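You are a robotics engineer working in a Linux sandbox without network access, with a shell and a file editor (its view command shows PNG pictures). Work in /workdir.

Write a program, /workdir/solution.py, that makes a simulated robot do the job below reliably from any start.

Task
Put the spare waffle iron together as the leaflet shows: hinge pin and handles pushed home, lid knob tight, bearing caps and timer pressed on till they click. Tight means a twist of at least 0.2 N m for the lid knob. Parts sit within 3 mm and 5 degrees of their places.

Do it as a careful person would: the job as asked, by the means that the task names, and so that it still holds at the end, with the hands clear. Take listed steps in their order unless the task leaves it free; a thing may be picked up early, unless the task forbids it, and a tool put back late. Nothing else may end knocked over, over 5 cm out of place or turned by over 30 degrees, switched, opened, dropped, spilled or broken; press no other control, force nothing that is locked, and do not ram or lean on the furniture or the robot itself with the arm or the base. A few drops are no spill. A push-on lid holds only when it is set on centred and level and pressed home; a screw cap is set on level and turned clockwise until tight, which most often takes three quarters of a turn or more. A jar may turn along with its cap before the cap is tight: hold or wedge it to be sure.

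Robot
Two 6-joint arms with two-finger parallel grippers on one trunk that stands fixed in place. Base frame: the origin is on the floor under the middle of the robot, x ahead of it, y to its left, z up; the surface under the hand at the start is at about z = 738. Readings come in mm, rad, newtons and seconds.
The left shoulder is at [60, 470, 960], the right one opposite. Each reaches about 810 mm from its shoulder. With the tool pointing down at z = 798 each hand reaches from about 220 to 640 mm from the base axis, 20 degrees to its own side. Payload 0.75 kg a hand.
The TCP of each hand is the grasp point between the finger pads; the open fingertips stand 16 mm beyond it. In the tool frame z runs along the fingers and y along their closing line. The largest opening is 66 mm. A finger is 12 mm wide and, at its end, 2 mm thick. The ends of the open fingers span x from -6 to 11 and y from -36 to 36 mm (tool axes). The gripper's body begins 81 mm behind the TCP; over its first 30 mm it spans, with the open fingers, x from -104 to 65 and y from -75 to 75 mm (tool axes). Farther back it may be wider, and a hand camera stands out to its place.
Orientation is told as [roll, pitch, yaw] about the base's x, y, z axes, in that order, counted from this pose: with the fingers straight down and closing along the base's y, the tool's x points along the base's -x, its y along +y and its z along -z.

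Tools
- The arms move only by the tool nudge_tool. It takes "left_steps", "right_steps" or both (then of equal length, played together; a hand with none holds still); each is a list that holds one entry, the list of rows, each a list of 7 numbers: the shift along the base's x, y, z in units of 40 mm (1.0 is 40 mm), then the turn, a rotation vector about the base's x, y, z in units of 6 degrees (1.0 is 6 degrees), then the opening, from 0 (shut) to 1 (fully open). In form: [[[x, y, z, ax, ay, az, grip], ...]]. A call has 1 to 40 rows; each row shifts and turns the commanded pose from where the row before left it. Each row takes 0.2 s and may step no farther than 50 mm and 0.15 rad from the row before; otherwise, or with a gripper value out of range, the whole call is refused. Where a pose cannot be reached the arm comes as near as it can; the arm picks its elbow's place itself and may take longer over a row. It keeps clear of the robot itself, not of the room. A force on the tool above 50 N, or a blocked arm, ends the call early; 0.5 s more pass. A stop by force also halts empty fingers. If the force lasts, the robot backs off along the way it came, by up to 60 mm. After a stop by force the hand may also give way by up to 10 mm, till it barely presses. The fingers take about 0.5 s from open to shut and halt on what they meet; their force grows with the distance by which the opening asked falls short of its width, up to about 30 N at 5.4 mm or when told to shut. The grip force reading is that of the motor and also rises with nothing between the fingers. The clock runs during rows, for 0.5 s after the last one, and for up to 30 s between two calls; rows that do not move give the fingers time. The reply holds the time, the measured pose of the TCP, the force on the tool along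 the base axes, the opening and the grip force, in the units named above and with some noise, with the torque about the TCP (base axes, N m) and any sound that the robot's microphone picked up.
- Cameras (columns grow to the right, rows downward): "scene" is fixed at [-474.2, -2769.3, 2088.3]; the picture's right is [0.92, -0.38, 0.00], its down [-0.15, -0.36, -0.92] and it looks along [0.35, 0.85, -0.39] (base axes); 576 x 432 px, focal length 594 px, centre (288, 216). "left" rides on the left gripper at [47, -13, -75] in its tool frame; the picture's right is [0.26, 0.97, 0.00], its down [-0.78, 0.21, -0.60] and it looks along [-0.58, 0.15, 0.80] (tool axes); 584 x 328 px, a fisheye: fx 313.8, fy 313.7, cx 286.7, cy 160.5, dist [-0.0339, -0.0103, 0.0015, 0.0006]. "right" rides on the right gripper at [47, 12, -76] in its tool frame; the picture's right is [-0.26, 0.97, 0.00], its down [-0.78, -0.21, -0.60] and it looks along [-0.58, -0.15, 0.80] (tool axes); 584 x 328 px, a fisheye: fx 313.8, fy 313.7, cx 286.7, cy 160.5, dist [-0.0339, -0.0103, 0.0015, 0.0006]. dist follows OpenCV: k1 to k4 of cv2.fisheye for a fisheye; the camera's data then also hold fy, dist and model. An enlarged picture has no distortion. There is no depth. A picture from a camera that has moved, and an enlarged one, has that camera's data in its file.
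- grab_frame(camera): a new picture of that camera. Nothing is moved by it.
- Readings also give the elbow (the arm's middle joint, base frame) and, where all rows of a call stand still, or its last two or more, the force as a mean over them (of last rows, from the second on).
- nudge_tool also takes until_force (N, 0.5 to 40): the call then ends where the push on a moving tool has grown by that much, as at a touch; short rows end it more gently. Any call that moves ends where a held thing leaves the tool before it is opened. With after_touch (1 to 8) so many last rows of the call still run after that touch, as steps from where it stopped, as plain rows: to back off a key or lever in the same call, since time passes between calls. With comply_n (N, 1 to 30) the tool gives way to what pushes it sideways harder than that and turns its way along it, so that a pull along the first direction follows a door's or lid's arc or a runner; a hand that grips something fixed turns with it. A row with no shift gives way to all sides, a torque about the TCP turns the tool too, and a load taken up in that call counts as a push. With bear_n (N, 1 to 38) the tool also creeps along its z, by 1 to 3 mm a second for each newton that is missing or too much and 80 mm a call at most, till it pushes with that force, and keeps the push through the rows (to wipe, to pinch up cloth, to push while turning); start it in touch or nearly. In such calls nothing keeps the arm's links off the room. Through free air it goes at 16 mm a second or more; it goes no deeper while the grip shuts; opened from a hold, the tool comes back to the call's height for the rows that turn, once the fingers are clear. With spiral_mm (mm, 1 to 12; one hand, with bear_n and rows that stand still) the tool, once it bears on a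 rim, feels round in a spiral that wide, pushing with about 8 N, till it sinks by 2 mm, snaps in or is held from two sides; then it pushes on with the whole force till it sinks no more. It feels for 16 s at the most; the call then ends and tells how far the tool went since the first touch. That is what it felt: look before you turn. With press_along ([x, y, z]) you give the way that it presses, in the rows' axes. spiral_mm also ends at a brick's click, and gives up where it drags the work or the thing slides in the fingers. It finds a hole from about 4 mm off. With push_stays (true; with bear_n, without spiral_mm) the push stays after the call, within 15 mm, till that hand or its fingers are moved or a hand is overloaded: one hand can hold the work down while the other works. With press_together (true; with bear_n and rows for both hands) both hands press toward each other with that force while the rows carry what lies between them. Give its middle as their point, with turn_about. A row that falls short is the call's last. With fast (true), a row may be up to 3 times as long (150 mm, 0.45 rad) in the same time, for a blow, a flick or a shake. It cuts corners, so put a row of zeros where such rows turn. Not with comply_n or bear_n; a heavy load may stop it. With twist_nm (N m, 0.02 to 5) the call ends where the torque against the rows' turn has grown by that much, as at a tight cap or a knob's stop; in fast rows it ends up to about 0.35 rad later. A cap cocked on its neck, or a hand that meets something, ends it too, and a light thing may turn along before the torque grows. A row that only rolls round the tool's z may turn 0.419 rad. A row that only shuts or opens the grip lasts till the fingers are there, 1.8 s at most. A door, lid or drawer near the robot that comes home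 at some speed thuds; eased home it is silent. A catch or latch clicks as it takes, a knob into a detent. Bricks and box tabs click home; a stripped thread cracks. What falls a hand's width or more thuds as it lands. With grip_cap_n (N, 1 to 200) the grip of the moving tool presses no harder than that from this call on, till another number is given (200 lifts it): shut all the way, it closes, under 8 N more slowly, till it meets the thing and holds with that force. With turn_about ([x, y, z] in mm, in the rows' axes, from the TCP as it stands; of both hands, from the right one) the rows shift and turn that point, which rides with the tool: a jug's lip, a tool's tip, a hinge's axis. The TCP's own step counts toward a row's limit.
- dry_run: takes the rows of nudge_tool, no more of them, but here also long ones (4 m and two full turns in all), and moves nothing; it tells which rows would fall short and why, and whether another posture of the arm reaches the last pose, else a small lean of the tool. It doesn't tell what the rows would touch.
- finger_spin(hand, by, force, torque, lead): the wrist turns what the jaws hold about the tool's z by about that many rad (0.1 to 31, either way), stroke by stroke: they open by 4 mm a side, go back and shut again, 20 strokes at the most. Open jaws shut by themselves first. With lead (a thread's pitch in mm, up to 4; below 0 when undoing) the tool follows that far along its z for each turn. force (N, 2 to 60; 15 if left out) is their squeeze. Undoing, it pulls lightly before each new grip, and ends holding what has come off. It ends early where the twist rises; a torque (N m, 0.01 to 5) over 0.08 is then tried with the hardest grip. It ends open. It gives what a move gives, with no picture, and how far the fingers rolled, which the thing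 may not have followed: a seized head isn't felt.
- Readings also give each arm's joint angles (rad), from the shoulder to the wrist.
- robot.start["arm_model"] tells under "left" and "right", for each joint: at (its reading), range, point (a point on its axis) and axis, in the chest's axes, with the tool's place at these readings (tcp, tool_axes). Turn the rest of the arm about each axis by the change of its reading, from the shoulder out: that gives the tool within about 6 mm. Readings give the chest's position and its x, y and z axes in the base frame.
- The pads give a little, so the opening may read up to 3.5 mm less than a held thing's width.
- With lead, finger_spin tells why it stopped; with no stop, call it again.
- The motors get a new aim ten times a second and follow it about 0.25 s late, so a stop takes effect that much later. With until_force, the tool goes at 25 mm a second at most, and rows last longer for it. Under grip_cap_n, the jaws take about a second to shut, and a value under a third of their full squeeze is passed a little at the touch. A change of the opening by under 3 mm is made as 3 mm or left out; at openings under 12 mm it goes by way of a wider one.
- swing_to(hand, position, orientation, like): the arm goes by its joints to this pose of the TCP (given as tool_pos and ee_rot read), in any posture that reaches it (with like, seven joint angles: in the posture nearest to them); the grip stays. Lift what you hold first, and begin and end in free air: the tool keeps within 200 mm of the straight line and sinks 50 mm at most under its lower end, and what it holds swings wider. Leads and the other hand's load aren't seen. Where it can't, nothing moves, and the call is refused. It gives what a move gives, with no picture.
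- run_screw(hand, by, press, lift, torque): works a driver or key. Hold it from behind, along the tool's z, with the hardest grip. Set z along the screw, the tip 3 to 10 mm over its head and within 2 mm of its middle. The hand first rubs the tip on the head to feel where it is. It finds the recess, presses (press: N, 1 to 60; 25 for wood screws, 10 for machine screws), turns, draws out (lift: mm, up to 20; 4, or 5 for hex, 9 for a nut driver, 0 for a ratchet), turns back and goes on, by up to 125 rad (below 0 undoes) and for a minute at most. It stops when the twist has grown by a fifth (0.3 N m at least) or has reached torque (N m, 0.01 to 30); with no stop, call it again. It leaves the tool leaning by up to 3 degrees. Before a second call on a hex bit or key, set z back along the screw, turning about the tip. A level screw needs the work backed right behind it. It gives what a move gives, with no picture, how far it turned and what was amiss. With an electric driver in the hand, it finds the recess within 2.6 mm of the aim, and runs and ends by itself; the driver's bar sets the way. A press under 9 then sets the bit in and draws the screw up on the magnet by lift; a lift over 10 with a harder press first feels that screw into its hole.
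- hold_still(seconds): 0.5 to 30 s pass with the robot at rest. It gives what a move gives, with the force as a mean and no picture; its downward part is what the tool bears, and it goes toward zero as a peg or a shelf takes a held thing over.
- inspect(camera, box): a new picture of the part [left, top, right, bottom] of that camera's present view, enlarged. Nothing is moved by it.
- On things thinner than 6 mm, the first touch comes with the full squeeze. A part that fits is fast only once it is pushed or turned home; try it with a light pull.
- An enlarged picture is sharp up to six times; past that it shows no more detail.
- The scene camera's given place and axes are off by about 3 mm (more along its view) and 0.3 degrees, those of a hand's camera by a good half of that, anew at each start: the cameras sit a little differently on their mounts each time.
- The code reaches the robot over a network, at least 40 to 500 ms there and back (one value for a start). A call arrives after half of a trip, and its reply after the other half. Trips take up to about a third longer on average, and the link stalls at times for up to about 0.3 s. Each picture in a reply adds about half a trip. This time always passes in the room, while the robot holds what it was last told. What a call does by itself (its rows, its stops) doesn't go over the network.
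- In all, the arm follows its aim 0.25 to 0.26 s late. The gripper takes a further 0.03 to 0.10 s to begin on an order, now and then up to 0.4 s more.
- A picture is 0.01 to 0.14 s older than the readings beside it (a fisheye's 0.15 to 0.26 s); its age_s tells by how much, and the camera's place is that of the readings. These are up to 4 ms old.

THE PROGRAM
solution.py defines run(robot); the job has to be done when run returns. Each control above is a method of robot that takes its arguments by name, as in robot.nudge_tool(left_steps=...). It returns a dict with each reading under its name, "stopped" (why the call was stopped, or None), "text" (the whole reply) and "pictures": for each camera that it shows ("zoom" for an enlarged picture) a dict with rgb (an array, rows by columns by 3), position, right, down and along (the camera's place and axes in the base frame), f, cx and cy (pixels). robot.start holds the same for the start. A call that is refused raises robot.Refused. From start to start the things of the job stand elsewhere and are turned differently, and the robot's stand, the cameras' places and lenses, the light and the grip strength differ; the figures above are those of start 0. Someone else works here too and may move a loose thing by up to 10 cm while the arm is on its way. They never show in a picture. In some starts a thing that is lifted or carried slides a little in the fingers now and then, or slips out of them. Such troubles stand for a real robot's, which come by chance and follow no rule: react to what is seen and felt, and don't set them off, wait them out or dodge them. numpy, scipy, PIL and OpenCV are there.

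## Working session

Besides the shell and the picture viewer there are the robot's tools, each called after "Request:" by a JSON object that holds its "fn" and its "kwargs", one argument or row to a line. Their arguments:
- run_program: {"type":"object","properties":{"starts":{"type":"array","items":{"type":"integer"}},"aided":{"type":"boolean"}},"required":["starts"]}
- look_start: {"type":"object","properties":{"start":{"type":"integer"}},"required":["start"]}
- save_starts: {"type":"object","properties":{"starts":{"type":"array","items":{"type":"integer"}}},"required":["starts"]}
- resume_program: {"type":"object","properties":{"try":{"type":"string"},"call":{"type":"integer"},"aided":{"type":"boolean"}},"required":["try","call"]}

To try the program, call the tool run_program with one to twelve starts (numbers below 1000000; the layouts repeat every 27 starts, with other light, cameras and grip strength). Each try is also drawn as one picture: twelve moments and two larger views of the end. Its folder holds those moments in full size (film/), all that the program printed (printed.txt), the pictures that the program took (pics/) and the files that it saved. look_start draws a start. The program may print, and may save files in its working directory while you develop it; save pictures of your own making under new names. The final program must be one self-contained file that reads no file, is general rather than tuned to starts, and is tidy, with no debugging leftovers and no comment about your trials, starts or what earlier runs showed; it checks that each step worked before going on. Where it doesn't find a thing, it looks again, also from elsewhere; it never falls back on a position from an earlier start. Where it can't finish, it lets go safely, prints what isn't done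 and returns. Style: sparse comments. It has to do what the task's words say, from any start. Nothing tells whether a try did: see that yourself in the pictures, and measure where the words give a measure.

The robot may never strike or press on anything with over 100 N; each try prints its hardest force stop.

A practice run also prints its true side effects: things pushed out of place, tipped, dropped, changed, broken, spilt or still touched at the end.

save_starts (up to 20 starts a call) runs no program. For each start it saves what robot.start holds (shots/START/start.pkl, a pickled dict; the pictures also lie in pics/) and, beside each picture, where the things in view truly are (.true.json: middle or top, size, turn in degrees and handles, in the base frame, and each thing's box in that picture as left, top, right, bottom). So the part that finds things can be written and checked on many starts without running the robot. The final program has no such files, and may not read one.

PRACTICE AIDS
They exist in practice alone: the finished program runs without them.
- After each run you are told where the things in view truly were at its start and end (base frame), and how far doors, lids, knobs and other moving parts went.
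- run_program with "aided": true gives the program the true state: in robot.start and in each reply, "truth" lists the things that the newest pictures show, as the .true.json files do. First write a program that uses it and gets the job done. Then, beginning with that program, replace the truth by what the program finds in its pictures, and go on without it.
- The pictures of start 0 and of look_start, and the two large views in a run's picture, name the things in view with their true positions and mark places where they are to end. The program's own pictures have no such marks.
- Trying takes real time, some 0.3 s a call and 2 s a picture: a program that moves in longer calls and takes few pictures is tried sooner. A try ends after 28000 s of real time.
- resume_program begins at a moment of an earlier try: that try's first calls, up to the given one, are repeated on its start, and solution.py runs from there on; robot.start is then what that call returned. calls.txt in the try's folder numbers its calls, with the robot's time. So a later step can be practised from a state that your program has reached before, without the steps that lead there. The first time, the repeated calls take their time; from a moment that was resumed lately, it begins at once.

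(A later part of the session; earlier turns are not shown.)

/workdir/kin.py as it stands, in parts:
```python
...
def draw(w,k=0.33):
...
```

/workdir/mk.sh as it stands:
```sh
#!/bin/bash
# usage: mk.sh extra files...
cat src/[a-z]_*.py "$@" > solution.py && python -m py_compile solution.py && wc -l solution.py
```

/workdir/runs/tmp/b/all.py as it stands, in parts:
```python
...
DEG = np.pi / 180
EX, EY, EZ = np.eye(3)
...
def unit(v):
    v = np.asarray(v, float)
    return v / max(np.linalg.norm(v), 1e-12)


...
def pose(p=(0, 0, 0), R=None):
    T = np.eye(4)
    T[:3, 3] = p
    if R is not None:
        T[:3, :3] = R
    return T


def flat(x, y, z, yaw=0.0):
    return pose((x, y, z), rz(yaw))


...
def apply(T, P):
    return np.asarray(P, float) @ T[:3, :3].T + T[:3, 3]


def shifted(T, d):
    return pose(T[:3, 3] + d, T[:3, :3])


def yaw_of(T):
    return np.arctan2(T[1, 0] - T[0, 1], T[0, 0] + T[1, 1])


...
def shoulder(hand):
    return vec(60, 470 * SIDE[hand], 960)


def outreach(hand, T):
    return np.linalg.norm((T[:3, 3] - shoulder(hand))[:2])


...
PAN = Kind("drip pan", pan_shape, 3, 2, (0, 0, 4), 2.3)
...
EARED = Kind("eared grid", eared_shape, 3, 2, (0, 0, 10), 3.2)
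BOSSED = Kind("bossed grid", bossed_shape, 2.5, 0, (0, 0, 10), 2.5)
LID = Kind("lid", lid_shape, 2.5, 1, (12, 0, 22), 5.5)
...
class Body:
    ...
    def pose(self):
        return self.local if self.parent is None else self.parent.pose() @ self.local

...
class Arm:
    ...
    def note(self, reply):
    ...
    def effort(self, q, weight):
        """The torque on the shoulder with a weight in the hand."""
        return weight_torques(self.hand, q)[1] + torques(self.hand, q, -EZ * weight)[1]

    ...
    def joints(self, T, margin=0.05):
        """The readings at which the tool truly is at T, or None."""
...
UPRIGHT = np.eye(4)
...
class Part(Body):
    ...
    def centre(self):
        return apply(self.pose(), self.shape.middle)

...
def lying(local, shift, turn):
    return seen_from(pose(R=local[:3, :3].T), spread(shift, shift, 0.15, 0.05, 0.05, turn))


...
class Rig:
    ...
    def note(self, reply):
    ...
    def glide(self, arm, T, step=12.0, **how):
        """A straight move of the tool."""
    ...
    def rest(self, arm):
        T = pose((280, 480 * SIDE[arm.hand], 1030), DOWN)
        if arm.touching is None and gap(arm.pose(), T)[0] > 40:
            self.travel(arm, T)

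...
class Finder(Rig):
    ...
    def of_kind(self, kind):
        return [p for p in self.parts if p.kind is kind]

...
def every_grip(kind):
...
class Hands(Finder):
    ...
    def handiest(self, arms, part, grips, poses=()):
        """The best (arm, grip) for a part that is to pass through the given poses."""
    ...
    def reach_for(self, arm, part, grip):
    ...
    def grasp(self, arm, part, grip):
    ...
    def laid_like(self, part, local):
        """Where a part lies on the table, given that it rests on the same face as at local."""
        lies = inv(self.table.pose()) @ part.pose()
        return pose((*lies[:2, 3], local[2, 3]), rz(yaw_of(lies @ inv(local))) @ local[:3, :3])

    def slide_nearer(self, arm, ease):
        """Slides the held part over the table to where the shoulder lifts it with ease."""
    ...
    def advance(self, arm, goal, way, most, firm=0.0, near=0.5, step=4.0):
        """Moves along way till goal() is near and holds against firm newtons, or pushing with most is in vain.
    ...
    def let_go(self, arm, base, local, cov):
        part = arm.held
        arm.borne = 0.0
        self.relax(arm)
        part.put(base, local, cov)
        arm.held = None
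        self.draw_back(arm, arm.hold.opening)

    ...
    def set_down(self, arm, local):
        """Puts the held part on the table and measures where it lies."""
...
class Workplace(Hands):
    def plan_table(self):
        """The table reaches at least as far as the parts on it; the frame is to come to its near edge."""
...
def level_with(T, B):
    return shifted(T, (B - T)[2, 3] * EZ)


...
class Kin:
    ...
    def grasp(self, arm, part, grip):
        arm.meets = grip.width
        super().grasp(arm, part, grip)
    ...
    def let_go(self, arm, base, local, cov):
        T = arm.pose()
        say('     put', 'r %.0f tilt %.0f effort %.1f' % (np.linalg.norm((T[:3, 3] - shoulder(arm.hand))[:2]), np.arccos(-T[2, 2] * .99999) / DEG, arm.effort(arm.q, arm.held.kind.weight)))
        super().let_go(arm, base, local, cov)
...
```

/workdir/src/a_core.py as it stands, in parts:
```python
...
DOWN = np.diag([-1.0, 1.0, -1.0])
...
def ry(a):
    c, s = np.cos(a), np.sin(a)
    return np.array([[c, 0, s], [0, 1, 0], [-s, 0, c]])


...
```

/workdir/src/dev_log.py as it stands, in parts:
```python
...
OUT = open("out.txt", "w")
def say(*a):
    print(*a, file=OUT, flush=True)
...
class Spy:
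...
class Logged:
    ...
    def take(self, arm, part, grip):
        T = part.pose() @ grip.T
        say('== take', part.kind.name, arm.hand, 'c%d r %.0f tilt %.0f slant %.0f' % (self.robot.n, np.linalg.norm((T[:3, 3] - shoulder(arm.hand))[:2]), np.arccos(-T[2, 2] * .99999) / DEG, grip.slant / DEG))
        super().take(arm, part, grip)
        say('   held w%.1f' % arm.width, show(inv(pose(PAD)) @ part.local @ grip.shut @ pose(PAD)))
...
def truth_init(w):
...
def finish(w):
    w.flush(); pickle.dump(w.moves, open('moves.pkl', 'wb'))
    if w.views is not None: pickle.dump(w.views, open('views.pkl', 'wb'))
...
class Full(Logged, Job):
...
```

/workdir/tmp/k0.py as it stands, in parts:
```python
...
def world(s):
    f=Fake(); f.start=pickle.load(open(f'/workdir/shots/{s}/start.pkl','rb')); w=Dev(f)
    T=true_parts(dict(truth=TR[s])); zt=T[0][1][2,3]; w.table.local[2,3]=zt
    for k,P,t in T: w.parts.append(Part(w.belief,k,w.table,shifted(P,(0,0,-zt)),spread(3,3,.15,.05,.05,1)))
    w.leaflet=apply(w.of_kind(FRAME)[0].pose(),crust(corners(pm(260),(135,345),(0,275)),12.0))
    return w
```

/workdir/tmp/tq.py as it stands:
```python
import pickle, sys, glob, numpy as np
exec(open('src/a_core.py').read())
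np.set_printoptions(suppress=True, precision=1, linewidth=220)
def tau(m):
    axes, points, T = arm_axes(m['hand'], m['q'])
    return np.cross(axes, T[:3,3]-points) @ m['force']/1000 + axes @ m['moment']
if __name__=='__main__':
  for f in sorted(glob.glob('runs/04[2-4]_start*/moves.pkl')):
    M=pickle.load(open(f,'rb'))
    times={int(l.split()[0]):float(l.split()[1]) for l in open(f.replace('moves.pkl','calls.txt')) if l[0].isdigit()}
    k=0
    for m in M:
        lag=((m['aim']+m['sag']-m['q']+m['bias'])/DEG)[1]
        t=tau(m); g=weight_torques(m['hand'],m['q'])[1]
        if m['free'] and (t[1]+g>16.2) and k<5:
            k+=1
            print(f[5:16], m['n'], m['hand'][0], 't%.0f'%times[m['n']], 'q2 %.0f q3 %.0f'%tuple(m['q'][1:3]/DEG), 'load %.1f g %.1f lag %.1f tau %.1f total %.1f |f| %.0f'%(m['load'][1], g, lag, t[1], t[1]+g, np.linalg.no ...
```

```bash
cd /workdir; cat src/dev_kin.py; cat kin2.sh; cat tmp/k0.py; cat tmp/k19.py; cat exp14.py; cat res.py
```

```text
class Kin:
    """kinematic stand-in: arms go exactly where planned, pictures always agree"""
    def send(self, plans, **how):
        for arm in plans:
            arm.q = arm.last.copy()
            arm.width = 66 * arm.grip if arm.grip > 0 or getattr(arm, 'meets', None) is None else arm.meets
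        self.calls += 1
        return True
    calls = pics = 0
    def get_in_step(self, arm): pass
    def picture(self, arm, *a):
        self.pics += 1
        return type('V', (), dict(arm=arm))
    def measure(self, view, part, least=0): return True
    def measure_work(self, *a, **k): return True
    def measure_all(self, *a, **k): pass
    def troubled(self, t):
        import traceback; say('TROUBLE', t); traceback.print_exc(file=OUT); print('   trouble', self.doing, t)
    def press(self, *a):
        super().press(*a); self.clicks += 1
    def move_large(self, part, *a):
        print(' mv', part.kind.name[:3], end=''); super().move_large(part, *a)
    def stroke(self, *a): return True
    def draw_nearer(self, part):
        was = part.pose(); super().draw_nearer(part); print('   drag', part.kind.name, gap(was, part.pose())[0].round())
    def poke(self, *a): super().poke(*a)
    def fit_handle(self, seat):
        super().fit_handle(seat); self.poke(self.right, seat, vec(37, 0, 12))
    def do_step(self, step, seat):
        self.doing = seat.kind.name; say(' step', seat.kind.name); super().do_step(step, seat)
    doing = 'table'
    def calibrate_mount(self, arm): pass
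    def study_by_both(self, *a): pass
    def bring_by_both(self, seat, lead):
        plan = self.plan_both(seat, seat.part.pose())
        if plan:
            for arm, g in zip(self.arms, plan[1:]): arm.meets = g.width
            print('   both', seat.kind.name[:5], seat.part.pose()[:2, 3].round(), round(yaw_of(seat.part.pose()) / DEG), '%.1f' % plan[0], *[(int(apply(g.T, PAD)[0]), round(np.arccos(-g.T[2, 2] * .99999) / DEG), round(Room(self, a, False, [seat.part]).clearance(a.joints(seat.part.pose() @ g.T), g.opening)), round(float(a.effort(a.joints(B @ g.T), seat.kind.weight / 2)), 1)) for a, g, B in zip(self.arms, plan[1:], (seat.pose(), seat.part.pose()))], end='')
        super().bring_by_both(seat, lead)
    def grasp(self, arm, part, grip):
        arm.meets = grip.width
        super().grasp(arm, part, grip)
    def take(self, arm, part, grip):
        T = part.pose() @ grip.T
        say('  take', part.kind.name, arm.hand, 'r %.0f tilt %.0f slant %.0f' % (np.linalg.norm((T[:3, 3] - shoulder(arm.hand))[:2]), np.arccos(-T[2, 2] * .99999) / DEG, grip.slant / DEG))
        super().take(arm, part, grip)
    def let_go(self, arm, base, local, cov):
        T = arm.pose()
        say('     put', 'r %.0f tilt %.0f effort %.1f' % (np.linalg.norm((T[:3, 3] - shoulder(arm.hand))[:2]), np.arccos(-T[2, 2] * .99999) / DEG, arm.effort(arm.q, arm.held.kind.weight)))
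        super().let_go(arm, base, local, cov)
for _name in ('learn',): pass
#!/bin/bash
# kin2.sh "list A" "list B"
cd /workdir
OMP_NUM_THREADS=1 OPENBLAS_NUM_THREADS=1 TAG=a python kin.py "$1" a > tmp/kin_a.txt 2>&1 &
OMP_NUM_THREADS=1 OPENBLAS_NUM_THREADS=1 TAG=b python kin.py "$2" a > tmp/kin_b.txt 2>&1; wait
cat tmp/kin_a.txt tmp/kin_b.txt
python - <<'PY'
import re
for tag in 'ab':
    for b in open(f'/workdir/runs/tmp/{tag}/out.txt').read().split('START ')[1:]:
        if 'TROUBLE' in b: print(b.split()[0], ' '.join(re.findall(r', in (\w+)',b)), '|', b[:b.index('TROUBLE')].strip().split('\n')[-1][:80])
PY
import pickle,os,sys,glob,traceback
sys.path.insert(0,'/workdir')
from topview import truth_of
TR={s:truth_of(s) for s in range(27)}
src=''.join(open(f).read() for f in sorted(glob.glob('/workdir/src/[a-z]_*.py'))+['/workdir/src/dev_log.py','/workdir/src/dev_kin.py'])
D='/workdir/runs/tmp/'+os.environ.get('TAG','x'); os.makedirs(D,exist_ok=True); os.chdir(D); open('all.py','w').write(src)
exec(compile(src,'all.py','exec'))
Arm.learn=lambda self:None
Top=globals().get('Job',Workplace)
class Dev(Kin,Job): pass
class Fake:
    class Refused(Exception): pass
def world(s):
    f=Fake(); f.start=pickle.load(open(f'/workdir/shots/{s}/start.pkl','rb')); w=Dev(f)
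    T=true_parts(dict(truth=TR[s])); zt=T[0][1][2,3]; w.table.local[2,3]=zt
    for k,P,t in T: w.parts.append(Part(w.belief,k,w.table,shifted(P,(0,0,-zt)),spread(3,3,.15,.05,.05,1)))
    w.leaflet=apply(w.of_kind(FRAME)[0].pose(),crust(corners(pm(260),(135,345),(0,275)),12.0))
    return w
exec(open('/workdir/tmp/k0.py').read())
exec(open('/workdir/kin.py').read().split('def draw')[1].split('ims=[]')[0].join(['def draw','']))
w=world(19)
for arm in w.arms: w.rest(arm)
w.plan_table(); w.prepare(); w.frame.fitted=True
st=w.steps()
class Stop(Exception): pass
orig=w.draw_nearer
def dn(part): raise Stop()
w.draw_nearer=dn
try:
    for s in st: w.do_step(*s)
except Stop:
    tb=sys.exc_info()[2]
    while tb.tb_frame.f_code.co_name!='shift_to': tb=tb.tb_next
    L=tb.tb_frame.f_locals
p=L['part']; pl=L['places']
print(show(p.pose()), L['hands'])
print(len(pl), [(round(float(c),2),*T[:2,3].round().tolist()) for c,T in pl])
for arm in w.arms:
    R=Room(w,arm,False)
    r=[(round(float(w.stance(arm,p.pose()@g.T)),2), g.width, round(float(R.clearance(arm.joints(p.pose()@g.T),g.opening)),1), arm.joints(p.pose()@g.T@pose(-55*EZ)) is not None) for g in L['grips'] if w.stance(arm,p.pose()@g.T)<np.inf]
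    print(arm.hand, sorted(r)[:8])
cv2.imwrite('/workdir/tmp/a.png',draw(w,0.7))

def run(robot):
    w = Full(Spy(robot)); w.moves = []
    full_run(w, w.work)
"""res.py RUN STATE 'code' -> builds solution.py that resumes there"""
import sys,glob,base64,zlib,subprocess,re
f=glob.glob(f'runs/{sys.argv[1]}/state_{sys.argv[2]}_*.pkl')[0]; n=int(f[:-4].split('_')[-1])
code=sys.argv[3]
if code.endswith('.py'): code=open(code).read()
blob=base64.b64encode(zlib.compress(open(f,'rb').read())).decode()
body='\n'.join('        '+l for l in code.split('\n'))
open('tmp/exp.py','w').write(f'''
class Dev(Full): pass
BLOB = "{blob}"
def run(robot):
    import traceback
    w = load_state(Dev, robot, BLOB, {n}); w.views = []; w.moves = []; w.reply = robot.start
    patch(w)
    try:
{body}
    except Exception:
        traceback.print_exc(file=OUT)
    finish(w)
''')
subprocess.run('./mk.sh src/dev_log.py tmp/exp.py',shell=True); print('resume',sys.argv[1],'call',n)
```

```bash
cd /workdir; cat kin.py; cat src/dev_log.py | sed -n 1,177p
```

```text
import pickle,os,sys,glob,traceback
sys.path.insert(0,'/workdir')
from topview import truth_of
TR={s:truth_of(s) for s in range(27)}
src=''.join(open(f).read() for f in sorted(glob.glob('/workdir/src/[a-z]_*.py'))+['/workdir/src/dev_log.py','/workdir/src/dev_kin.py'])
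D='/workdir/runs/tmp/'+os.environ.get('TAG','x'); os.makedirs(D,exist_ok=True); os.chdir(D); open('all.py','w').write(src)
exec(compile(src,'all.py','exec'))
Arm.learn=lambda self:None
Top=globals().get('Job',Workplace)
class Dev(Kin,Top): pass
class Fake:
    class Refused(Exception): pass
def draw(w,k=0.33):
    im=np.full((int(760*k),int(1560*k),3),255,np.uint8)
    px=lambda P:((np.c_[680-P[:,1],920-P[:,0]])*k).astype(int)
    for sy in (470,-470): cv2.circle(im,tuple(px(np.array([[60,sy]]))[0].tolist()),int(560*k),(180,220,180),1)
    cv2.polylines(im,[px(apply(w.axes,[(*p,0) for p in rectangle((w.low[0],w.high[0]),(w.low[1],w.high[1]))]))],True,(200,200,200))
    COL={BLOCK:(255,100,0),CAP:(0,0,0),HANDLE:(0,0,255),PIN:(255,0,255),KNOB:(60,60,60),TIMER:(0,160,160)}
    for p in w.parts:
        for u,v in px(apply(p.pose(),p.kind.skin)):
            if 0<=v<im.shape[0] and 0<=u<im.shape[1]: im[v,u]=COL.get(p.kind,(150,150,150))
    return im
ims=[]
for s in eval(sys.argv[1]):
    f=Fake(); f.start=pickle.load(open(f'/workdir/shots/{s}/start.pkl','rb')); w=Dev(f); t0=time.process_time()
    T=true_parts(dict(truth=TR[s])); zt=T[0][1][2,3]; w.table.local[2,3]=zt
    for k,P,t in T: w.parts.append(Part(w.belief,k,w.table,shifted(P,(0,0,-zt)),spread(3,3,.15,.05,.05,1)))
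    w.leaflet=apply(w.of_kind(FRAME)[0].pose(),crust(corners(pm(260),(135,345),(0,275)),12.0))
    say('START',s); res='ok'; im=None
    try:
        for arm in w.arms: w.rest(arm)
        w.plan_table(); w.attempt(w.prepare, 3); im=draw(w)
        if len(sys.argv)>2: st=w.steps(); w.assemble(st); w.check_over(st); w.stand_back()
    except Trouble as e: res=w.doing+": "+str(e); im=None; say('TROUBLE',e); traceback.print_exc(file=OUT)
    print(s,len(T),res,'calls',w.calls,'pics',w.pics,'cpu %.0f'%(time.process_time()-t0),w.frame.pose()[:2,3],flush=True)
    im=draw(w) if im is None else im; cv2.putText(im,'%d %s'%(s,res),(5,15),0,0.5,(0,0,0)); ims.append(im)
while len(ims)%4: ims.append(ims[0]*0)
cv2.imwrite('a.png',np.vstack([np.hstack(ims[i:i+4]) for i in range(0,len(ims),4)]))


import pickle, time, copy
np.set_printoptions(suppress=True, precision=2, linewidth=200)
OUT = open("out.txt", "w")
def say(*a):
    print(*a, file=OUT, flush=True)
NAMES = {'waffle iron frame': (FRAME, 0), 'drip pan': (PAN, 0), 'bearing block': (BLOCK, 0), 'iron housing': (HOUSING, -41), 'eared waffle grid': (EARED, 0),
         'bossed waffle grid': (BOSSED, 0), 'iron lid': (LID, -62.5), 'hinge pin': (PIN, 0), 'iron handle': (HANDLE, 0), 'bearing cap': (CAP, 0), 'lid knob': (KNOB, 0), 'clip-on timer': (TIMER, 0)}
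def true_parts(reply):
    return [(NAMES[t['name']][0], flat(*t['centre'][:2], t['foot_top_z'][0], t['yaw'] * DEG) @ flat(NAMES[t['name']][1], 0, 0), t) for t in reply.get('truth', []) if t['name'] in NAMES]
def show(T):
    return '(%.1f %.1f %.1f | %.1f %.1f %.1f)' % (*T[:3, 3], *Rotation.from_matrix(T[:3, :3]).as_euler('xyz', degrees=True))
class Spy:
    def __init__(self, robot):
        self.robot, self.start, self.Refused, self.n, self.truth, self.pic = robot, robot.start, robot.Refused, 0, true_parts(robot.start), None
    def __getattr__(self, name):
        def call(**kw):
            r = getattr(self.robot, name)(**kw); self.n += 1
            if r.get('truth'):
                new = true_parts(r)
                for k in {k for k, _, _ in new}:
                    mine, old = [t for t in new if t[0] is k], [t for t in self.truth if t[0] is k]
                    for t in mine:
                        if old: old.pop(int(np.argmin([gap(o[1], t[1])[0] for o in old])))
                    self.truth = [t for t in self.truth if t[0] is not k] + mine + old
            if r.get('pictures'): self.pic = list(r['pictures'].values())[0]
            extra = {k: v for k, v in r.items() if not k.startswith(("left_", "right_", "chest", "stopped in")) and k not in ("text", "pictures", "truth", "time", "head pan, tilt") and v is not None and 'times;' not in k and 'joints allow' not in k and k not in ('taken', 'stops so far')}
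            if extra: say('   !! call', self.n, name, str(extra)[:420])
            return r
        return call
class Logged:
    views = None
    def picture(self, arm, *a, **k):
        view = super().picture(arm, *a, **k)
        self.flush(); self.cur = (self.robot.n, view, [])
        if self.views is not None:
            self.views.append(dict(n=self.robot.n, hand=arm.hand, pic=self.robot.pic, reply={k: v for k, v in self.reply.items() if k not in ('pictures', 'truth')}, eye=arm.eye.pose(), truth=[(k.name, T) for k, T, t in self.robot.truth]))
        return view
    def flush(self):
        if getattr(self, 'cur', None):
            n, view, marks = self.cur
            im = (255 * (view.rgb / 255.) ** 0.75).astype(np.uint8); im[~view.free] = im[~view.free] // 2 + np.uint8([0, 0, 60])
            for uv, good in marks:
                for u in uv: cv2.circle(im, tuple(np.round(u * 8).astype(int)), 4, (0, 255, 0) if good else (255, 0, 255), -1, cv2.LINE_AA, 3)
            cv2.putText(im, '%d %s' % (n, view.arm.hand), (3, 14), 0, 0.5, (255, 255, 0))
            cv2.imwrite('v%04d.jpg' % n, im[..., ::-1], [cv2.IMWRITE_JPEG_QUALITY, 90]); self.cur = None
    def record(self, view, part, fit, good):
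        if getattr(self, 'cur', None) and self.cur[1] is view: self.cur[2].append((fit.trace().uv, good))
        name = part.kind.name if hasattr(part, 'kind') else 'fingers'
        err = ''
        ts = [T for k, T, t in self.robot.truth if hasattr(part, 'kind') and k is part.kind]
        if ts:
            P = part.pose(); T = min(ts, key=lambda T: np.linalg.norm(T[:3, 3] - P[:3, 3]))
            err = 'err %s %.1f' % (P[:3, 3] - T[:3, 3], wrap(yaw_of(P) - yaw_of(T), 2 * np.pi / part.kind.turns if part.kind.turns else 1e-9) / DEG)
        say('    v%d %s %-13s %s m%.2f n%3d s%4.1f d%s %s' % (self.robot.n, view.arm.hand[0], name, 'ok ' if good else 'BAD', fit.match, fit.shown, fit.strain, show(inv(fit.C0) @ fit.C), err))
    def noted(self, view, trials):
        for t in sorted(trials, key=lambda t: -t.rank)[:4]:
            fit, kind = t.fit, t.kind
            if t.rank > 0.3:
                P = view.arm.eye.pose() @ fit.C
                k, B, _ = min(self.robot.truth, key=lambda t: np.linalg.norm(t[1][:2, 3] - P[:2, 3]), default=(kind, P, 0))
                say('      try v%d %-13s r%.2f %s m%.2f n%3d s%4.1f tint %.2f sh%s f%s at %s  true %s %.0f mm %.0f deg' % (self.robot.n, kind.name, t.rank, 'GOOD' if t.good else 'no  ', fit.match, fit.shown, fit.strain, tint(view, kind, fit.C), *by_pieces(fit, kind), P[:2, 3].round(), k.name, np.linalg.norm(B[:2, 3] - P[:2, 3]), wrap(yaw_of(P) - yaw_of(B), 2 * np.pi / (kind.turns or 99)) / DEG))
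    def noted_end(self, view, part, k, pixels, shown):
        say('      end v%d k%d px %.0f shown %.2f sense %.2f' % (self.robot.n, k, pixels, shown, part.sense))
    def advanced(self, arm, goal, way, force):
        say('      adv c%d %s F%.1f left %.1f off %s w%.1f f%s dq%s' % (self.robot.n, arm.hand[0], force, (goal()[:3, 3] - arm.pose()[:3, 3]) @ way, show(pose(arm.pose()[:3, 3] - goal()[:3, 3], arm.pose()[:3, :3] @ goal()[:3, :3].T)), arm.width, arm.force.round(), ((arm.aim + arm.sag(arm.q) - arm.q) / DEG).round(1)))
    def take(self, arm, part, grip):
        T = part.pose() @ grip.T
        say('== take', part.kind.name, arm.hand, 'c%d r %.0f tilt %.0f slant %.0f' % (self.robot.n, np.linalg.norm((T[:3, 3] - shoulder(arm.hand))[:2]), np.arccos(-T[2, 2] * .99999) / DEG, grip.slant / DEG))
        super().take(arm, part, grip)
        say('   held w%.1f' % arm.width, show(inv(pose(PAD)) @ part.local @ grip.shut @ pose(PAD)))
    moves = None
    def send(self, plans, **how):
        r = super().send(plans, **how)
        if self.moves is not None:
            for arm in plans:
                self.moves.append(dict(n=self.robot.n, hand=arm.hand, q=arm.q.copy(), aim=arm.aim.copy(), side=arm.side.copy(), load=arm.load(arm.q), free=arm.touching is None and r, bias=arm.bias.copy(), force=arm.force, moment=np.array(self.reply[arm.hand + '_moment']), sag=arm.sag(arm.q), pushing=arm.pushing))
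        return r

def save_state(w, name):
    robot, w.robot, cur, w.cur, views, w.views = w.robot, None, getattr(w, 'cur', None), None, w.views, None
    kinds = {id(k): n for n, k in globals().items() if isinstance(k, Kind)}; shapes = {id(k.shape): n for n, k in globals().items() if isinstance(k, Kind)}
    class P(pickle.Pickler):
        def persistent_id(self, o):
            if id(o) in kinds: return ('k', kinds[id(o)])
            if id(o) in shapes: return ('s', shapes[id(o)])
            if isinstance(o, type) and globals().get(o.__name__) is o: return ('c', o.__name__)
    with open('state_%s_%d.pkl' % (name, robot.n), 'wb') as f: P(f).dump({k: v for k, v in w.__dict__.items() if k not in ('moves', 'reply')})
    say('## saved', name, robot.n)
    w.robot, w.cur, w.views = robot, cur, views
def load_state(cls, robot, blob, n):
    import io, base64, zlib
    class U(pickle.Unpickler):
        def persistent_load(self, p):
            return globals()[p[1]].shape if p[0] == 's' else globals()[p[1]]
    w = cls.__new__(cls); w.__dict__.update(U(io.BytesIO(zlib.decompress(base64.b64decode(blob)))).load()); w.robot = Spy(robot); w.robot.n = n
    return w
def truth_init(w):
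    zt = w.robot.truth[0][1][2, 3]
    for k, T, t in w.robot.truth:
        w.parts.append(Part(w.belief, k, w.table, shifted(T, (0, 0, -zt)), spread(3, 3, 0.15, 0.05, 0.05, 1)))
    w.leaflet = apply(w.of_kind(FRAME)[0].pose(), crust(corners(pm(260), (135, 345), (0, 275)), 12.0))
    for arm in w.arms: w.rest(arm)
    for arm in w.arms: w.calibrate_mount(arm)
    for arm, spots in ((w.right, ((600, -170), (380, -150), (690, -640), (390, -560))), (w.left, ((600, -100), (380, -80), (400, 230), (680, 380)))):
        for spot in spots:
            w.go_to_any(arm, w.viewpoints(arm, vec(*spot, 740), 450, (70, 60, 50), (290, 150)))
            w.measure_all(w.picture(arm), within=620)
        w.rest(arm)
def finish(w):
    w.flush(); pickle.dump(w.moves, open('moves.pkl', 'wb'))
    if w.views is not None: pickle.dump(w.views, open('views.pkl', 'wb'))
def _report(self, seat):
    tr = ''; part = seat.part
    ts = [t for k, T, t in self.robot.truth if k is part.kind]
    if ts:
        t = min(ts, key=lambda t: np.linalg.norm(np.array(t['centre']) - part.centre()))
        tr = 'truth %s z%s yaw %s' % (t['centre'], t['foot_top_z'], t['yaw'])
    say('   REPORT c%d' % self.robot.n, part.kind.name, 'vs seat', show(inv(seat.pose()) @ part.pose()), tr)
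Logged.report = _report
def _troubled(self, t):
    import traceback
    say('TROUBLE c%d' % self.robot.n, repr(t), '|', ' '.join(f.name for f in traceback.extract_tb(t.__traceback__)[1:]))
Logged.troubled = _troubled
class Full(Logged, Job):
    def look_at(self, arm, at, d):
        say('=== look', arm.hand, at.round(), 'turn', self.turn, 'c%d cpu %.0f' % (self.robot.n, time.process_time()), [k.name for k in self.missing()])
        super().look_at(arm, at, d)
    def lose(self, part):
        say('LOST c%d' % self.robot.n, part.kind.name); return super().lose(part)
    def steps(self):
        st = super().steps()
        if not hasattr(self, 'seats'): self.seats = [s for _, s in st]
        return [(f, s) for (f, _), s in zip(st, self.seats)]
    def attempt(self, action, most):
        say('#### attempt done=%d' % self.done, (ORDER + (FRAME,))[self.done].name if self.frame.fitted else 'table', 'c%d t%.0f cpu%.0f' % (self.robot.n, self.reply['time'], time.process_time()))
        save_state(self, 's%d' % self.done if self.frame.fitted else 'table')
        return super().attempt(action, most)
    def go_on(self):
        if not self.frame.fitted: self.attempt(self.prepare, 8)
        steps = self.steps(); self.assemble(steps[self.done:]); self.check_over(steps)
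def judge(w):
    """the true state against the seats"""
    w.robot.grab_frame(camera='scene')
    F = [T for k, T, t in w.robot.truth if k is FRAME][0]; ideal = {}
    for s in getattr(w, 'seats', []):
        B = (F if s.base is w.frame else ideal[s.base.kind]) @ s.local; ideal[s.kind] = B
        _, T, t = min([t for t in w.robot.truth if t[0] is s.kind], key=lambda t: gap(t[1], B)[0])
        D = inv(B) @ T
        say('JUDGE %-14s %s yaw %.1f height %.1f' % (s.kind.name, apply(D, s.kind.shape.middle) - s.kind.shape.middle, wrap(yaw_of(D), 2 * np.pi / (s.kind.turns or 9999)) / DEG, t['foot_top_z'][1] - t['foot_top_z'][0]))
def full_run(w, action):
    import traceback
    try:
        action(); say('FINISHED')
    except Exception:
        traceback.print_exc(file=OUT); say('FAILED')
    try:
        w.stand_back(); judge(w)
    except Exception:
        traceback.print_exc(file=OUT)
    finish(w)
def run_steps(w, first, last):
    w.frame.fitted = True
    if not hasattr(w, 'seats'): w.seats = [s for _, s in w.steps()]
    for k, (step, _) in enumerate(w.steps()):
        if first <= k <= last:
            say('#### step', k, step.__name__, 'c%d t%.0f cpu%.0f' % (w.robot.n, w.reply['time'], time.process_time()))
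            w.do_step(step, w.seats[k]); save_state(w, 's%d' % (k + 1))
def patch(w):
    for k, v in dict(clicks=0, pops=0, lost=[], turn=0, leads=[], handled=[]).items(): w.__dict__.setdefault(k, v)
    for p in w.parts:
        for k, v in dict(trust=3, sense=1, rested=p.local).items(): p.__dict__.setdefault(k, v)
    if not hasattr(w, 'probe'): w.probe = Part(w.belief, KNOB, w.table, np.eye(4), np.zeros((6, 6)))
    for arm in w.arms:
        arm.eased = arm.watched = None; arm.slipped = False
        if not hasattr(arm, 'borne'): arm.borne, arm.borne_at = 0.0, np.zeros(3)
```

```bash
cd /workdir; cat > tmp/k20.py <<'E'
exec(open('/workdir/tmp/k0.py').read())
exec(open('/workdir/kin.py').read().split('def draw')[1].split('ims=[]')[0].join(['def draw','']))
ims=[]
for s in range(27):
    w=world(s); w.plan_table()
    b=w.of_kind(BOSSED)[0].pose(); e=w.of_kind(EARED)[0].pose(); F=w.axes@flat(*w.stops[1],0); p=w.of_kind(PAN)[0].pose(); l=w.lid.pose()
    print(s,'bossed',b[:2,3].round(),'rl %.0f'%outreach('left',b),'eared',e[:2,3].round(),'frame',F[:2,3].round(),'%.0f'%(yaw_of(F)/DEG),'rl %.0f rr %.0f'%(outreach('left',F),outreach('right',F)),'pan',p[:2,3].round(),'%.0f'%outreach('right',p),'lid',l[:2,3].round(),'%.0f'%(yaw_of(l)/DEG))
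    if s in (1,5,6,17,19,9):
        im=draw(w,0.4); cv2.putText(im,str(s),(5,15),0,0.5,(0,0,0)); ims.append(im)
cv2.imwrite('/workdir/tmp/a.png',np.vstack([np.hstack(ims[i:i+2]) for i in range(0,6,2)]))
E
rm -f tmp/a.png; python tmp/k20.py; cat tmp/tq4.py
```

```text
0 bossed [655. 442.] rl 596 eared [585. 185.] frame [ 388. -130.] -84 rl 684 rr 472 pan [ 762. -538.] 705 lid [ 437. -499.] -77
1 bossed [669. 393.] rl 614 eared [628. 184.] frame [ 405. -130.] -85 rl 692 rr 484 pan [ 701. -568.] 648 lid [ 443. -500.] -86
2 bossed [697. 367.] rl 645 eared [610. 142.] frame [ 369. -130.] -91 rl 675 rr 460 pan [ 635. -626.] 596 lid [ 375. -517.] -95
3 bossed [674. 314.] rl 634 eared [636. 101.] frame [ 400. -130.] -90 rl 690 rr 481 pan [ 723. -656.] 689 lid [ 390. -577.] -92
4 bossed [717. 330.] rl 672 eared [683. 103.] frame [ 424. -130.] -90 rl 702 rr 498 pan [ 757. -643.] 718 lid [ 444. -602.] -90
5 bossed [755. 370.] rl 702 eared [694. 146.] frame [ 441. -130.] -92 rl 711 rr 511 pan [ 765. -563.] 711 lid [ 437. -486.] -90
6 bossed [715. 397.] rl 659 eared [646. 144.] frame [ 395. -130.] -92 rl 687 rr 477 pan [ 613. -630.] 576 lid [ 377. -471.] -94
7 bossed [725. 408.] rl 668 eared [633. 212.] frame [ 378. -130.] -88 rl 679 rr 466 pan [ 749. -523.] 691 lid [ 421. -434.] -90
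8 bossed [762. 362.] rl 710 eared [634. 157.] frame [ 366. -130.] -95 rl 674 rr 458 pan [ 593. -562.] 541 lid [ 372. -421.] -93
9 bossed [710. 470.] rl 650 eared [678. 252.] frame [ 359. -130.] -95 rl 670 rr 453 pan [ 670. -544.] 614 lid [ 350. -402.] -94
10 bossed [672. 433.] rl 613 eared [629. 202.] frame [ 388. -130.] -88 rl 684 rr 473 pan [ 774. -517.] 716 lid [ 402. -476.] -89
11 bossed [679. 437.] rl 620 eared [658. 192.] frame [ 354. -130.] -97 rl 668 rr 449 pan [ 651. -575.] 600 lid [ 343. -432.] -99
12 bossed [649. 350.] rl 601 eared [603. 139.] frame [ 384. -130.] -88 rl 682 rr 470 pan [ 749. -562.] 695 lid [ 401. -535.] -89
13 bossed [661. 380.] rl 608 eared [611. 140.] frame [ 385. -130.] -85 rl 682 rr 470 pan [ 763. -588.] 713 lid [ 434. -501.] -82
14 bossed [667. 306.] rl 629 eared [596.  79.] frame [ 354. -130.] -97 rl 668 rr 449 pan [ 676. -688.] 653 lid [ 294. -537.] -92
15 bossed [695. 332.] rl 650 eared [630. 132.] frame [ 377. -130.] -92 rl 679 rr 465 pan [ 612. -657.] 583 lid [ 369. -531.] -92
16 bossed [756. 351.] rl 706 eared [636. 134.] frame [ 378. -130.] -94 rl 679 rr 466 pan [ 598. -672.] 575 lid [ 352. -490.] -92
17 bossed [688. 318.] rl 646 eared [617.  94.] frame [ 377. -130.] -89 rl 679 rr 465 pan [ 704. -694.] 682 lid [ 433. -565.] -83
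18 bossed [696. 302.] rl 658 eared [621.  95.] frame [ 359. -130.] -95 rl 670 rr 453 pan [ 669. -645.] 634 lid [ 361. -516.] -92
19 bossed [733. 333.] rl 687 eared [665.  93.] frame [ 435. -130.] -86 rl 708 rr 506 pan [ 760. -642.] 721 lid [ 479. -536.] -89
20 bossed [723. 400.] rl 667 eared [674. 191.] frame [ 348. -130.] -99 rl 666 rr 446 pan [ 609. -583.] 561 lid [ 325. -423.] -94
21 bossed [716. 320.] rl 673 eared [639. 113.] frame [ 356. -130.] -96 rl 669 rr 451 pan [ 664. -625.] 624 lid [ 335. -528.] -98
22 bossed [646. 377.] rl 593 eared [632. 145.] frame [ 376. -130.] -91 rl 678 rr 464 pan [ 694. -622.] 652 lid [ 374. -490.] -90
23 bossed [669. 347.] rl 621 eared [614. 120.] frame [ 375. -130.] -89 rl 677 rr 463 pan [ 677. -580.] 627 lid [ 393. -541.] -98
24 bossed [598. 346.] rl 552 eared [614. 105.] frame [ 401. -130.] -84 rl 690 rr 481 pan [ 691. -685.] 667 lid [ 435. -560.] -85
25 bossed [734. 281.] rl 700 eared [651.  49.] frame [ 393. -130.] -92 rl 686 rr 476 pan [ 689. -692.] 667 lid [ 378. -567.] -95
26 bossed [716. 267.] rl 687 eared [644.  44.] frame [ 407. -130.] -90 rl 693 rr 486 pan [ 706. -733.] 697 lid [ 396. -548.] -88
exec(open('tmp/tq.py').read().split("if __name__")[0])
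import re
for f in sorted(glob.glob('runs/04[34]_start*/moves.pkl')):
    M=pickle.load(open(f,'rb'))
    if len(M)<300: continue
    txt=open(f.replace('moves.pkl','out.txt')).read()
    out=[]
    for name,hand,c in re.findall(r'== take (bossed grid|lid|drip pan|housing) (left|right) c(\d+)',txt):
        H=[m for m in M if m['hand']==hand and m['n']>int(c)][:16]
        b=[(m['load'][1]-weight_torques(hand,m['q'])[1]) for m in H]
        k=next((i for i,x in enumerate(b) if x>0.3),None)
        if k is None: continue
        m,p=H[k],H[k-1]; lev=torques(hand,m['q'],-EZ); g=weight_torques(hand,m['q'])
        lag=(m['aim']-m['q'])/DEG
        dz=forward(hand,m['q'])[2,3]-forward(hand,p['q'])[2,3]
        print(f[5:16],'%-8s'%name[:7],hand[0],m['n'],'g %.1f lev %.2f lag2 %.1f (before %.1f s%d) lag3 %.1f s%d dz %2.0f fz %.0f'%(g[1],lev[1],lag[1],((p['aim']-p['q'])/DEG)[1],p['side'][1],lag[2],m['side'][2],dz,m['force'][2]), 'next', 'ok' if k+1<len(H) and H[k+1]['free'] else 'STOP')
```

View /workdir/tmp/a.png

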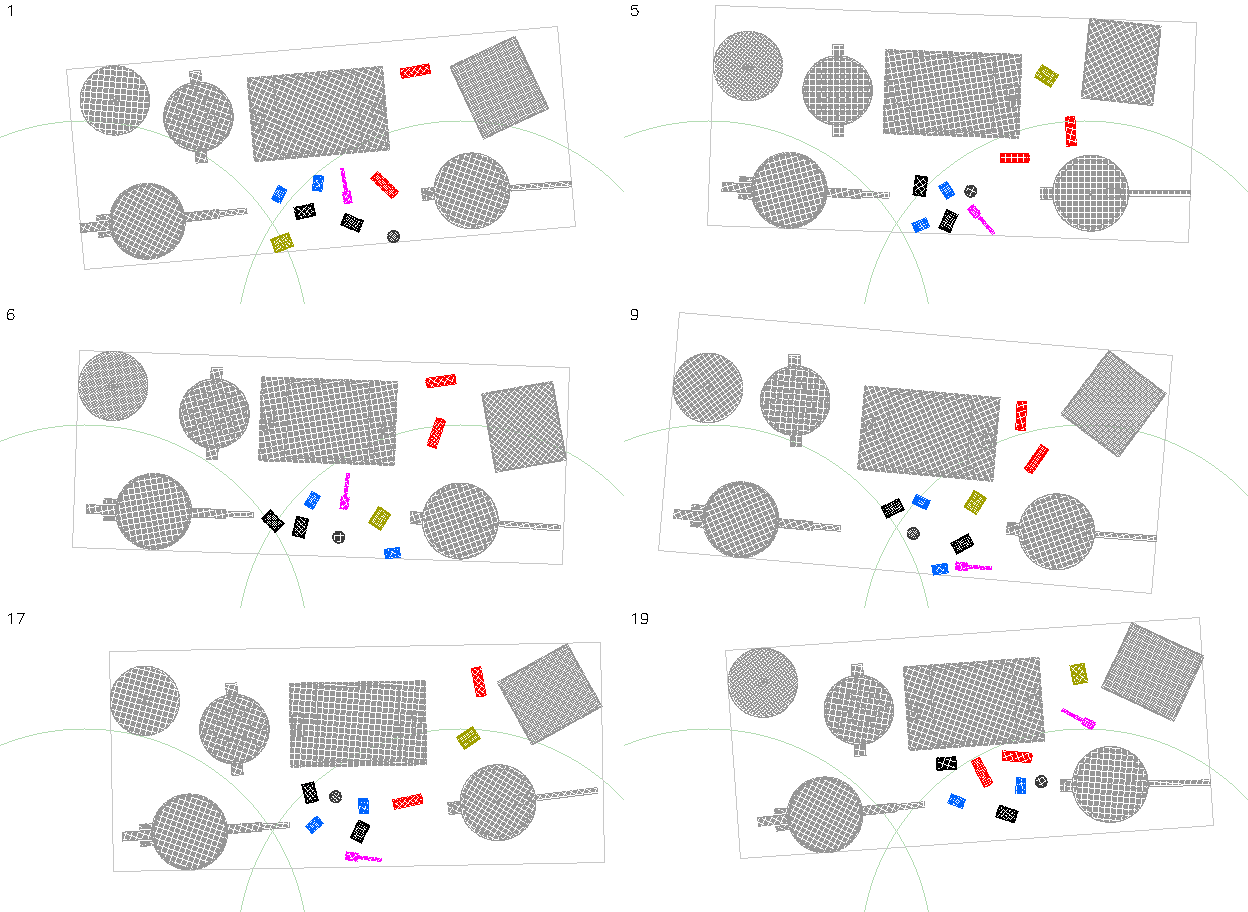

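```bash
cd /workdir; grep -h "take bossed" runs/044_start*/out.txt | head -20; python tmp/tq4.py 2>&1 | grep -E "bossed|lid" | cut -c1-130; cat > tmp/e1.py <<'E'
exec(open('/workdir/tmp/k0.py').read())
w=world(0); a=w.left
for z in (770,900,940):
  print('z',z)
  for tilt in (0,30,50,60,70,80):
    out=[]
    for r in range(480,741,40):
        T=pose((60+r,470,z),ry(-tilt*DEG)@DOWN); q=a.joints(T)
        out.append('  --  ' if q is None else '%5.1f '%a.effort(q,0))
    print(tilt,*out)
E
python tmp/e1.py; sed -n 1,218p src/a_core.py | grep -n -A22 "def weight_torques"
```

```text
== take bossed grid left c1014 r 621 tilt 30 slant 0
== take bossed grid left c1045 r 585 tilt 20 slant 0
== take bossed grid left c920 r 616 tilt 20 slant 0
== take bossed grid left c805 r 610 tilt 30 slant 0
== take bossed grid left c858 r 654 tilt 30 slant 0
== take bossed grid left c905 r 688 tilt 30 slant 0
== take bossed grid left c1007 r 582 tilt 20 slant 0
== take bossed grid left c1072 r 543 tilt 30 slant 0
== take bossed grid left c823 r 591 tilt 30 slant 0
== take bossed grid left c765 r 659 tilt 30 slant 0
== take bossed grid left c798 r 585 tilt 20 slant 0
== take bossed grid left c855 r 672 tilt 30 slant 0
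== take bossed grid left c820 r 651 tilt 30 slant 0
== take bossed grid left c857 r 580 tilt 20 slant 0
043_start0/ bossed   l 729 g 8.5 lev 0.56 lag2 -3.3 (before -2.3 s-1) lag3 0.4 s1 dz 25 fz -14 next ok
043_start0/ lid      r 771 g 6.5 lev 0.40 lag2 -1.4 (before 0.3 s1) lag3 -1.2 s-1 dz 33 fz -9 next ok
043_start2/ bossed   l 755 g 8.4 lev 0.56 lag2 -2.9 (before -2.0 s-1) lag3 -0.2 s1 dz 24 fz -7 next ok
043_start2/ bossed   l 785 g 8.2 lev 0.52 lag2 -3.1 (before -1.9 s-1) lag3 -0.7 s1 dz 20 fz -16 next STOP
043_start2/ bossed   l 829 g 7.9 lev 0.48 lag2 -2.8 (before -1.8 s-1) lag3 -0.6 s1 dz 22 fz -16 next STOP
043_start2/ bossed   l 888 g 7.5 lev 0.41 lag2 -2.6 (before -1.6 s-1) lag3 -0.4 s1 dz 22 fz -16 next ok
043_start2/ lid      r 928 g 5.1 lev 0.32 lag2 -2.2 (before -0.5 s1) lag3 -0.8 s-1 dz 29 fz -16 next ok
043_start22 bossed   l 869 g 8.6 lev 0.55 lag2 -2.8 (before -2.0 s-1) lag3 -0.8 s0 dz 20 fz -15 next STOP
043_start22 bossed   l 956 g 7.6 lev 0.43 lag2 -3.0 (before -1.9 s-1) lag3 0.2 s0 dz 23 fz -15 next STOP
044_start1/ bossed   l 1024 g 8.5 lev 0.57 lag2 -2.9 (before -1.8 s-1) lag3 -2.2 s0 dz 18 fz -16 next STOP
044_start1/ bossed   l 1055 g 8.3 lev 0.54 lag2 -3.4 (before -2.2 s-1) lag3 -0.9 s-1 dz 20 fz -17 next ok
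044_start1/ lid      r 1109 g 6.0 lev 0.36 lag2 -2.2 (before -0.4 s1) lag3 -1.7 s-1 dz 29 fz -14 next ok
044_start10 bossed   l 931 g 8.4 lev 0.56 lag2 -2.8 (before -2.1 s-1) lag3 -0.9 s-1 dz 25 fz -13 next ok
044_start10 lid      r 986 g 5.7 lev 0.35 lag2 -2.6 (before -0.3 s1) lag3 0.2 s-1 dz 27 fz -14 next ok
044_start12 bossed   l 814 g 8.5 lev 0.57 lag2 -3.2 (before -2.1 s-1) lag3 -1.8 s-1 dz 19 fz -17 next ok
044_start12 lid      r 867 g 5.8 lev 0.36 lag2 -1.2 (before 0.3 s1) lag3 -1.1 s-1 dz 33 fz -10 next ok
044_start12 lid      r 942 g 5.8 lev 0.36 lag2 -6.1 (before -3.8 s1) lag3 6.1 s-1 dz 27 fz -11 next ok
044_start17 bossed   l 869 g 8.4 lev 0.57 lag2 -3.2 (before -2.2 s-1) lag3 -1.1 s0 dz 20 fz -17 next ok
044_start17 lid      r 954 g 6.7 lev 0.40 lag2 -2.7 (before -1.0 s1) lag3 -2.7 s-1 dz 28 fz -13 next STOP
044_start17 lid      r 1066 g 7.2 lev 0.43 lag2 -2.8 (before -1.8 s-1) lag3 -0.0 s-1 dz 27 fz -12 next ok
044_start19 bossed   l 919 g 8.4 lev 0.57 lag2 -3.5 (before -2.2 s-1) lag3 -1.3 s0 dz 19 fz -17 next STOP
044_start19 bossed   l 1017 g 8.2 lev 0.54 lag2 -3.2 (before -1.9 s-1) lag3 -1.1 s-1 dz 20 fz -16 next STOP
044_start19 bossed   l 1081 g 7.8 lev 0.52 lag2 -3.0 (before -2.0 s-1) lag3 -1.2 s0 dz 21 fz -17 next ok
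044_start19 lid      r 1171 g 7.4 lev 0.43 lag2 -3.8 (before -1.3 s0) lag3 -0.3 s-1 dz 28 fz -14 next STOP
044_start22 bossed   l 836 g 8.6 lev 0.56 lag2 -3.3 (before -2.3 s-1) lag3 -1.0 s-1 dz 22 fz -15 next ok
044_start22 lid      r 916 g 4.9 lev 0.32 lag2 -2.1 (before -0.3 s1) lag3 -1.0 s-1 dz 27 fz -17 next ok
044_start6/ bossed   l 774 g 8.5 lev 0.58 lag2 -3.1 (before -1.8 s-1) lag3 -1.6 s-1 dz 17 fz -17 next STOP
044_start6/ bossed   l 809 g 8.1 lev 0.54 lag2 -3.3 (before -1.8 s-1) lag3 -1.2 s-1 dz 18 fz -16 next ok
044_start6/ lid      r 907 g 4.9 lev 0.32 lag2 -3.5 (before -1.7 s1) lag3 -0.4 s-1 dz 28 fz -15 next ok
044_start7/ lid      r 126 g 5.9 lev 0.36 lag2 -2.2 (before -0.3 s1) lag3 -0.9 s-1 dz 29 fz -15 next ok
044_start7/ bossed   l 865 g 8.4 lev 0.57 lag2 -2.9 (before -2.0 s-1) lag3 -0.9 s0 dz 25 fz -13 next ok
044_start7/ lid      r 918 g 5.8 lev 0.35 lag2 -2.3 (before -0.2 s1) lag3 -0.2 s-1 dz 29 fz -15 next ok
044_start9/ lid      r 103 g 4.6 lev 0.29 lag2 -1.8 (before -0.4 s1) lag3 -0.6 s-1 dz 29 fz -13 next ok
044_start9/ bossed   l 830 g 8.5 lev 0.57 lag2 -4.5 (before -1.6 s-1) lag3 -1.9 s0 dz  2 fz -27 next STOP
044_start9/ bossed   l 867 g 7.8 lev 0.51 lag2 -3.1 (before -1.9 s-1) lag3 -1.1 s-1 dz 21 fz -17 next ok
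044_start9/ lid      r 925 g 4.6 lev 0.29 lag2 -2.0 (before -0.5 s1) lag3 -0.6 s-1 dz 29 fz -13 next ok
z 770
0   8.2    8.8    9.5    --     --     --     --  
30   --     --     8.3    8.9    9.6   10.3    --  
50   --     --     --     --     --     --    10.3 
60   --     --     --     --     --     --     --  
70   --     --     --     --     --     --     --  
80   --     --     --     --     --     --     --  
z 900
0   7.8    8.6    9.4    --     --     --     --  
30   6.3    7.1    7.8    8.6    9.4   10.1    --  
50   --     --     --     --     8.7    9.4   10.1 
60   --     --     --     --     --     --     --  
70   --     --     --     --     --     --     --  
80   --     --     --     --     --     --     --  
z 940
0   7.7    8.5    9.4    --     --     --     --  
30   6.2    7.0    7.8    8.5    9.3   10.2    --  
50   --     --     --     7.8    8.6    9.3   10.1 
60   --     --     --     --     --     --     9.8 
70   --     --     --     --     --     --     --  
80   --     --     --     --     --     --     --  
153:def weight_torques(hand, q):
154-    axes, points, T = arm_axes(hand, q)
155-    centres = np.array([(points[1] + points[2]) / 2, (points[2] + points[3]) / 2, apply(T, (0, 0, -120))])
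156-    lever = np.cross(axes[:, None], centres[None] - points[:, None])[..., 2]
157-    return -(lever * (np.arange(6)[:, None] <= [1, 2, 5])) @ vec(8, 8, 9) / 1000
158-
159-
160-def joints_for(hand, T, margin=0.0):
161-    """Joint angles with the elbow up and the wrist bent down, or None."""
162-    s = SIDE[hand]
163-    w = T[:3, 3] - HAND * T[:3, 2] - shoulder(hand)
164-    d = np.linalg.norm(w)
165-    if not 120 < d < UPPER + FORE - 0.5:
166-        return None
167-    yaw = np.arctan2(w[1], w[0])
168-    aim = np.arctan2(np.hypot(w[0], w[1]), w[2])
169-    upper = aim - np.arccos((UPPER ** 2 + d * d - FORE ** 2) / (2 * UPPER * d))
170-    fore = aim + np.arccos((FORE ** 2 + d * d - UPPER ** 2) / (2 * FORE * d))
171-    M = (rz(yaw) @ ry(fore)).T @ T[:3, :3]
172-    q = vec(-s * yaw, upper - UPPER_LEAN, fore - upper + UPPER_LEAN, -s * np.arctan2(M[1, 2], M[0, 2]),
173-            np.arccos(np.clip(M[2, 2], -1, 1)), -s * np.arctan2(M[2, 1], -M[2, 0]))
174-    if np.any(q < Q_LOW + margin) or np.any(q > Q_HIGH - margin):
175-        return None
```

```bash
cd /workdir; cat > exp15.py <<'E'

def run(robot):
    w = Full(Spy(robot)); w.moves = []
    def state(arm, tag):
        T = arm.pose()
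        say(tag, 'c%d r %.0f z %.1f g %.1f lev %.2f lag2 %.1f lag3 %.1f q2 %.1f f %s' % (w.robot.n, outreach(arm.hand, T), T[2, 3] - w.table.pose()[2, 3], arm.effort(arm.q, 0), arm.effort(arm.q, 1) - arm.effort(arm.q, 0), *((arm.aim - arm.q) / DEG)[1:3], arm.q[1] / DEG, arm.force.round(1)))
    def weigh(arm):
        T = arm.pose()
        for k in range(2):
            w.glide(arm, shifted(T, 60 * EZ), 6); state(arm, 'W up  ')
            w.glide(arm, shifted(T, 15 * EZ), 6); state(arm, 'W down')
    def go():
        truth_init(w); w.plan_table()
        BOSSED.weight = 6.5; PAN.weight = 3.3
        arm, part = w.left, w.of_kind(BOSSED)[0]
        out = unit((part.centre() - shoulder('left')) * (1, 1, 0))
        grips = [g for g in every_grip(BOSSED) if abs(np.arccos(-g.T[2, 2]) / DEG - 30) < 1]
        _, grip = w.handiest([arm], part, grips)
        w.reach_for(arm, part, grip); w.grasp(arm, part, grip)
        w.slide_nearer(arm, 11.0); state(arm, 'slid')
        arm.borne, arm.borne_at, arm.touching = part.kind.weight, apply(part.local, part.kind.centre), None
        w.glide(arm, shifted(arm.pose(), 30 * EZ), 6); state(arm, 'lifted')
        w.glide(arm, shifted(arm.pose(), 50 * EZ), 6); state(arm, 'lifted')
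        R = arm.pose()[:3, :3]; zt = w.table.pose()[2, 3]
        out = unit((arm.pose()[:3, 3] - shoulder('left')) * (1, 1, 0))
        at = lambda r, z: pose((*(shoulder('left') + r * out)[:2], zt + z), R)
        w.glide(arm, at(490, 150), 8); weigh(arm)
        w.glide(arm, at(500, 215), 8); state(arm, 'high')
        for r in range(520, 741, 20):
            if arm.joints(at(r, 215)) is None: break
            ok = w.glide(arm, at(r, 215), 6); state(arm, 'out %d %s' % (r, ok)); far = r
        w.note(w.robot.hold_still(seconds=25)); state(arm, 'held')
        w.note(w.robot.hold_still(seconds=25)); state(arm, 'held')
        for z in (200, 185, 170, 160, 150, 100, 50):
            if arm.joints(at(far, z)) is None: break
            w.glide(arm, at(far, z), 5); state(arm, 'down %d' % z)
        arm.touching = w.table
        T = level_with(arm.pose(), at(far, 30))
        w.advance(arm, lambda: T, -EZ, 6.0, 2.0)
        w.let_go(arm, w.table, w.laid_like(part, UPRIGHT), lying(UPRIGHT, 2, 2)); w.rest(arm)
        arm = w.right
        for kind in (LID, PAN):
            part = w.of_kind(kind)[0]
            _, grip = w.handiest([arm], part, every_grip(kind))
            w.take(arm, part, grip); state(arm, 'lifted')
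            weigh(arm); w.set_down(arm, part.rested)
            weigh(arm)
    import traceback
    try: go()
    except Exception: traceback.print_exc(file=OUT)
    finish(w)
E
./mk.sh src/dev_log.py exp15.py
```

```text
3562 solution.py
```

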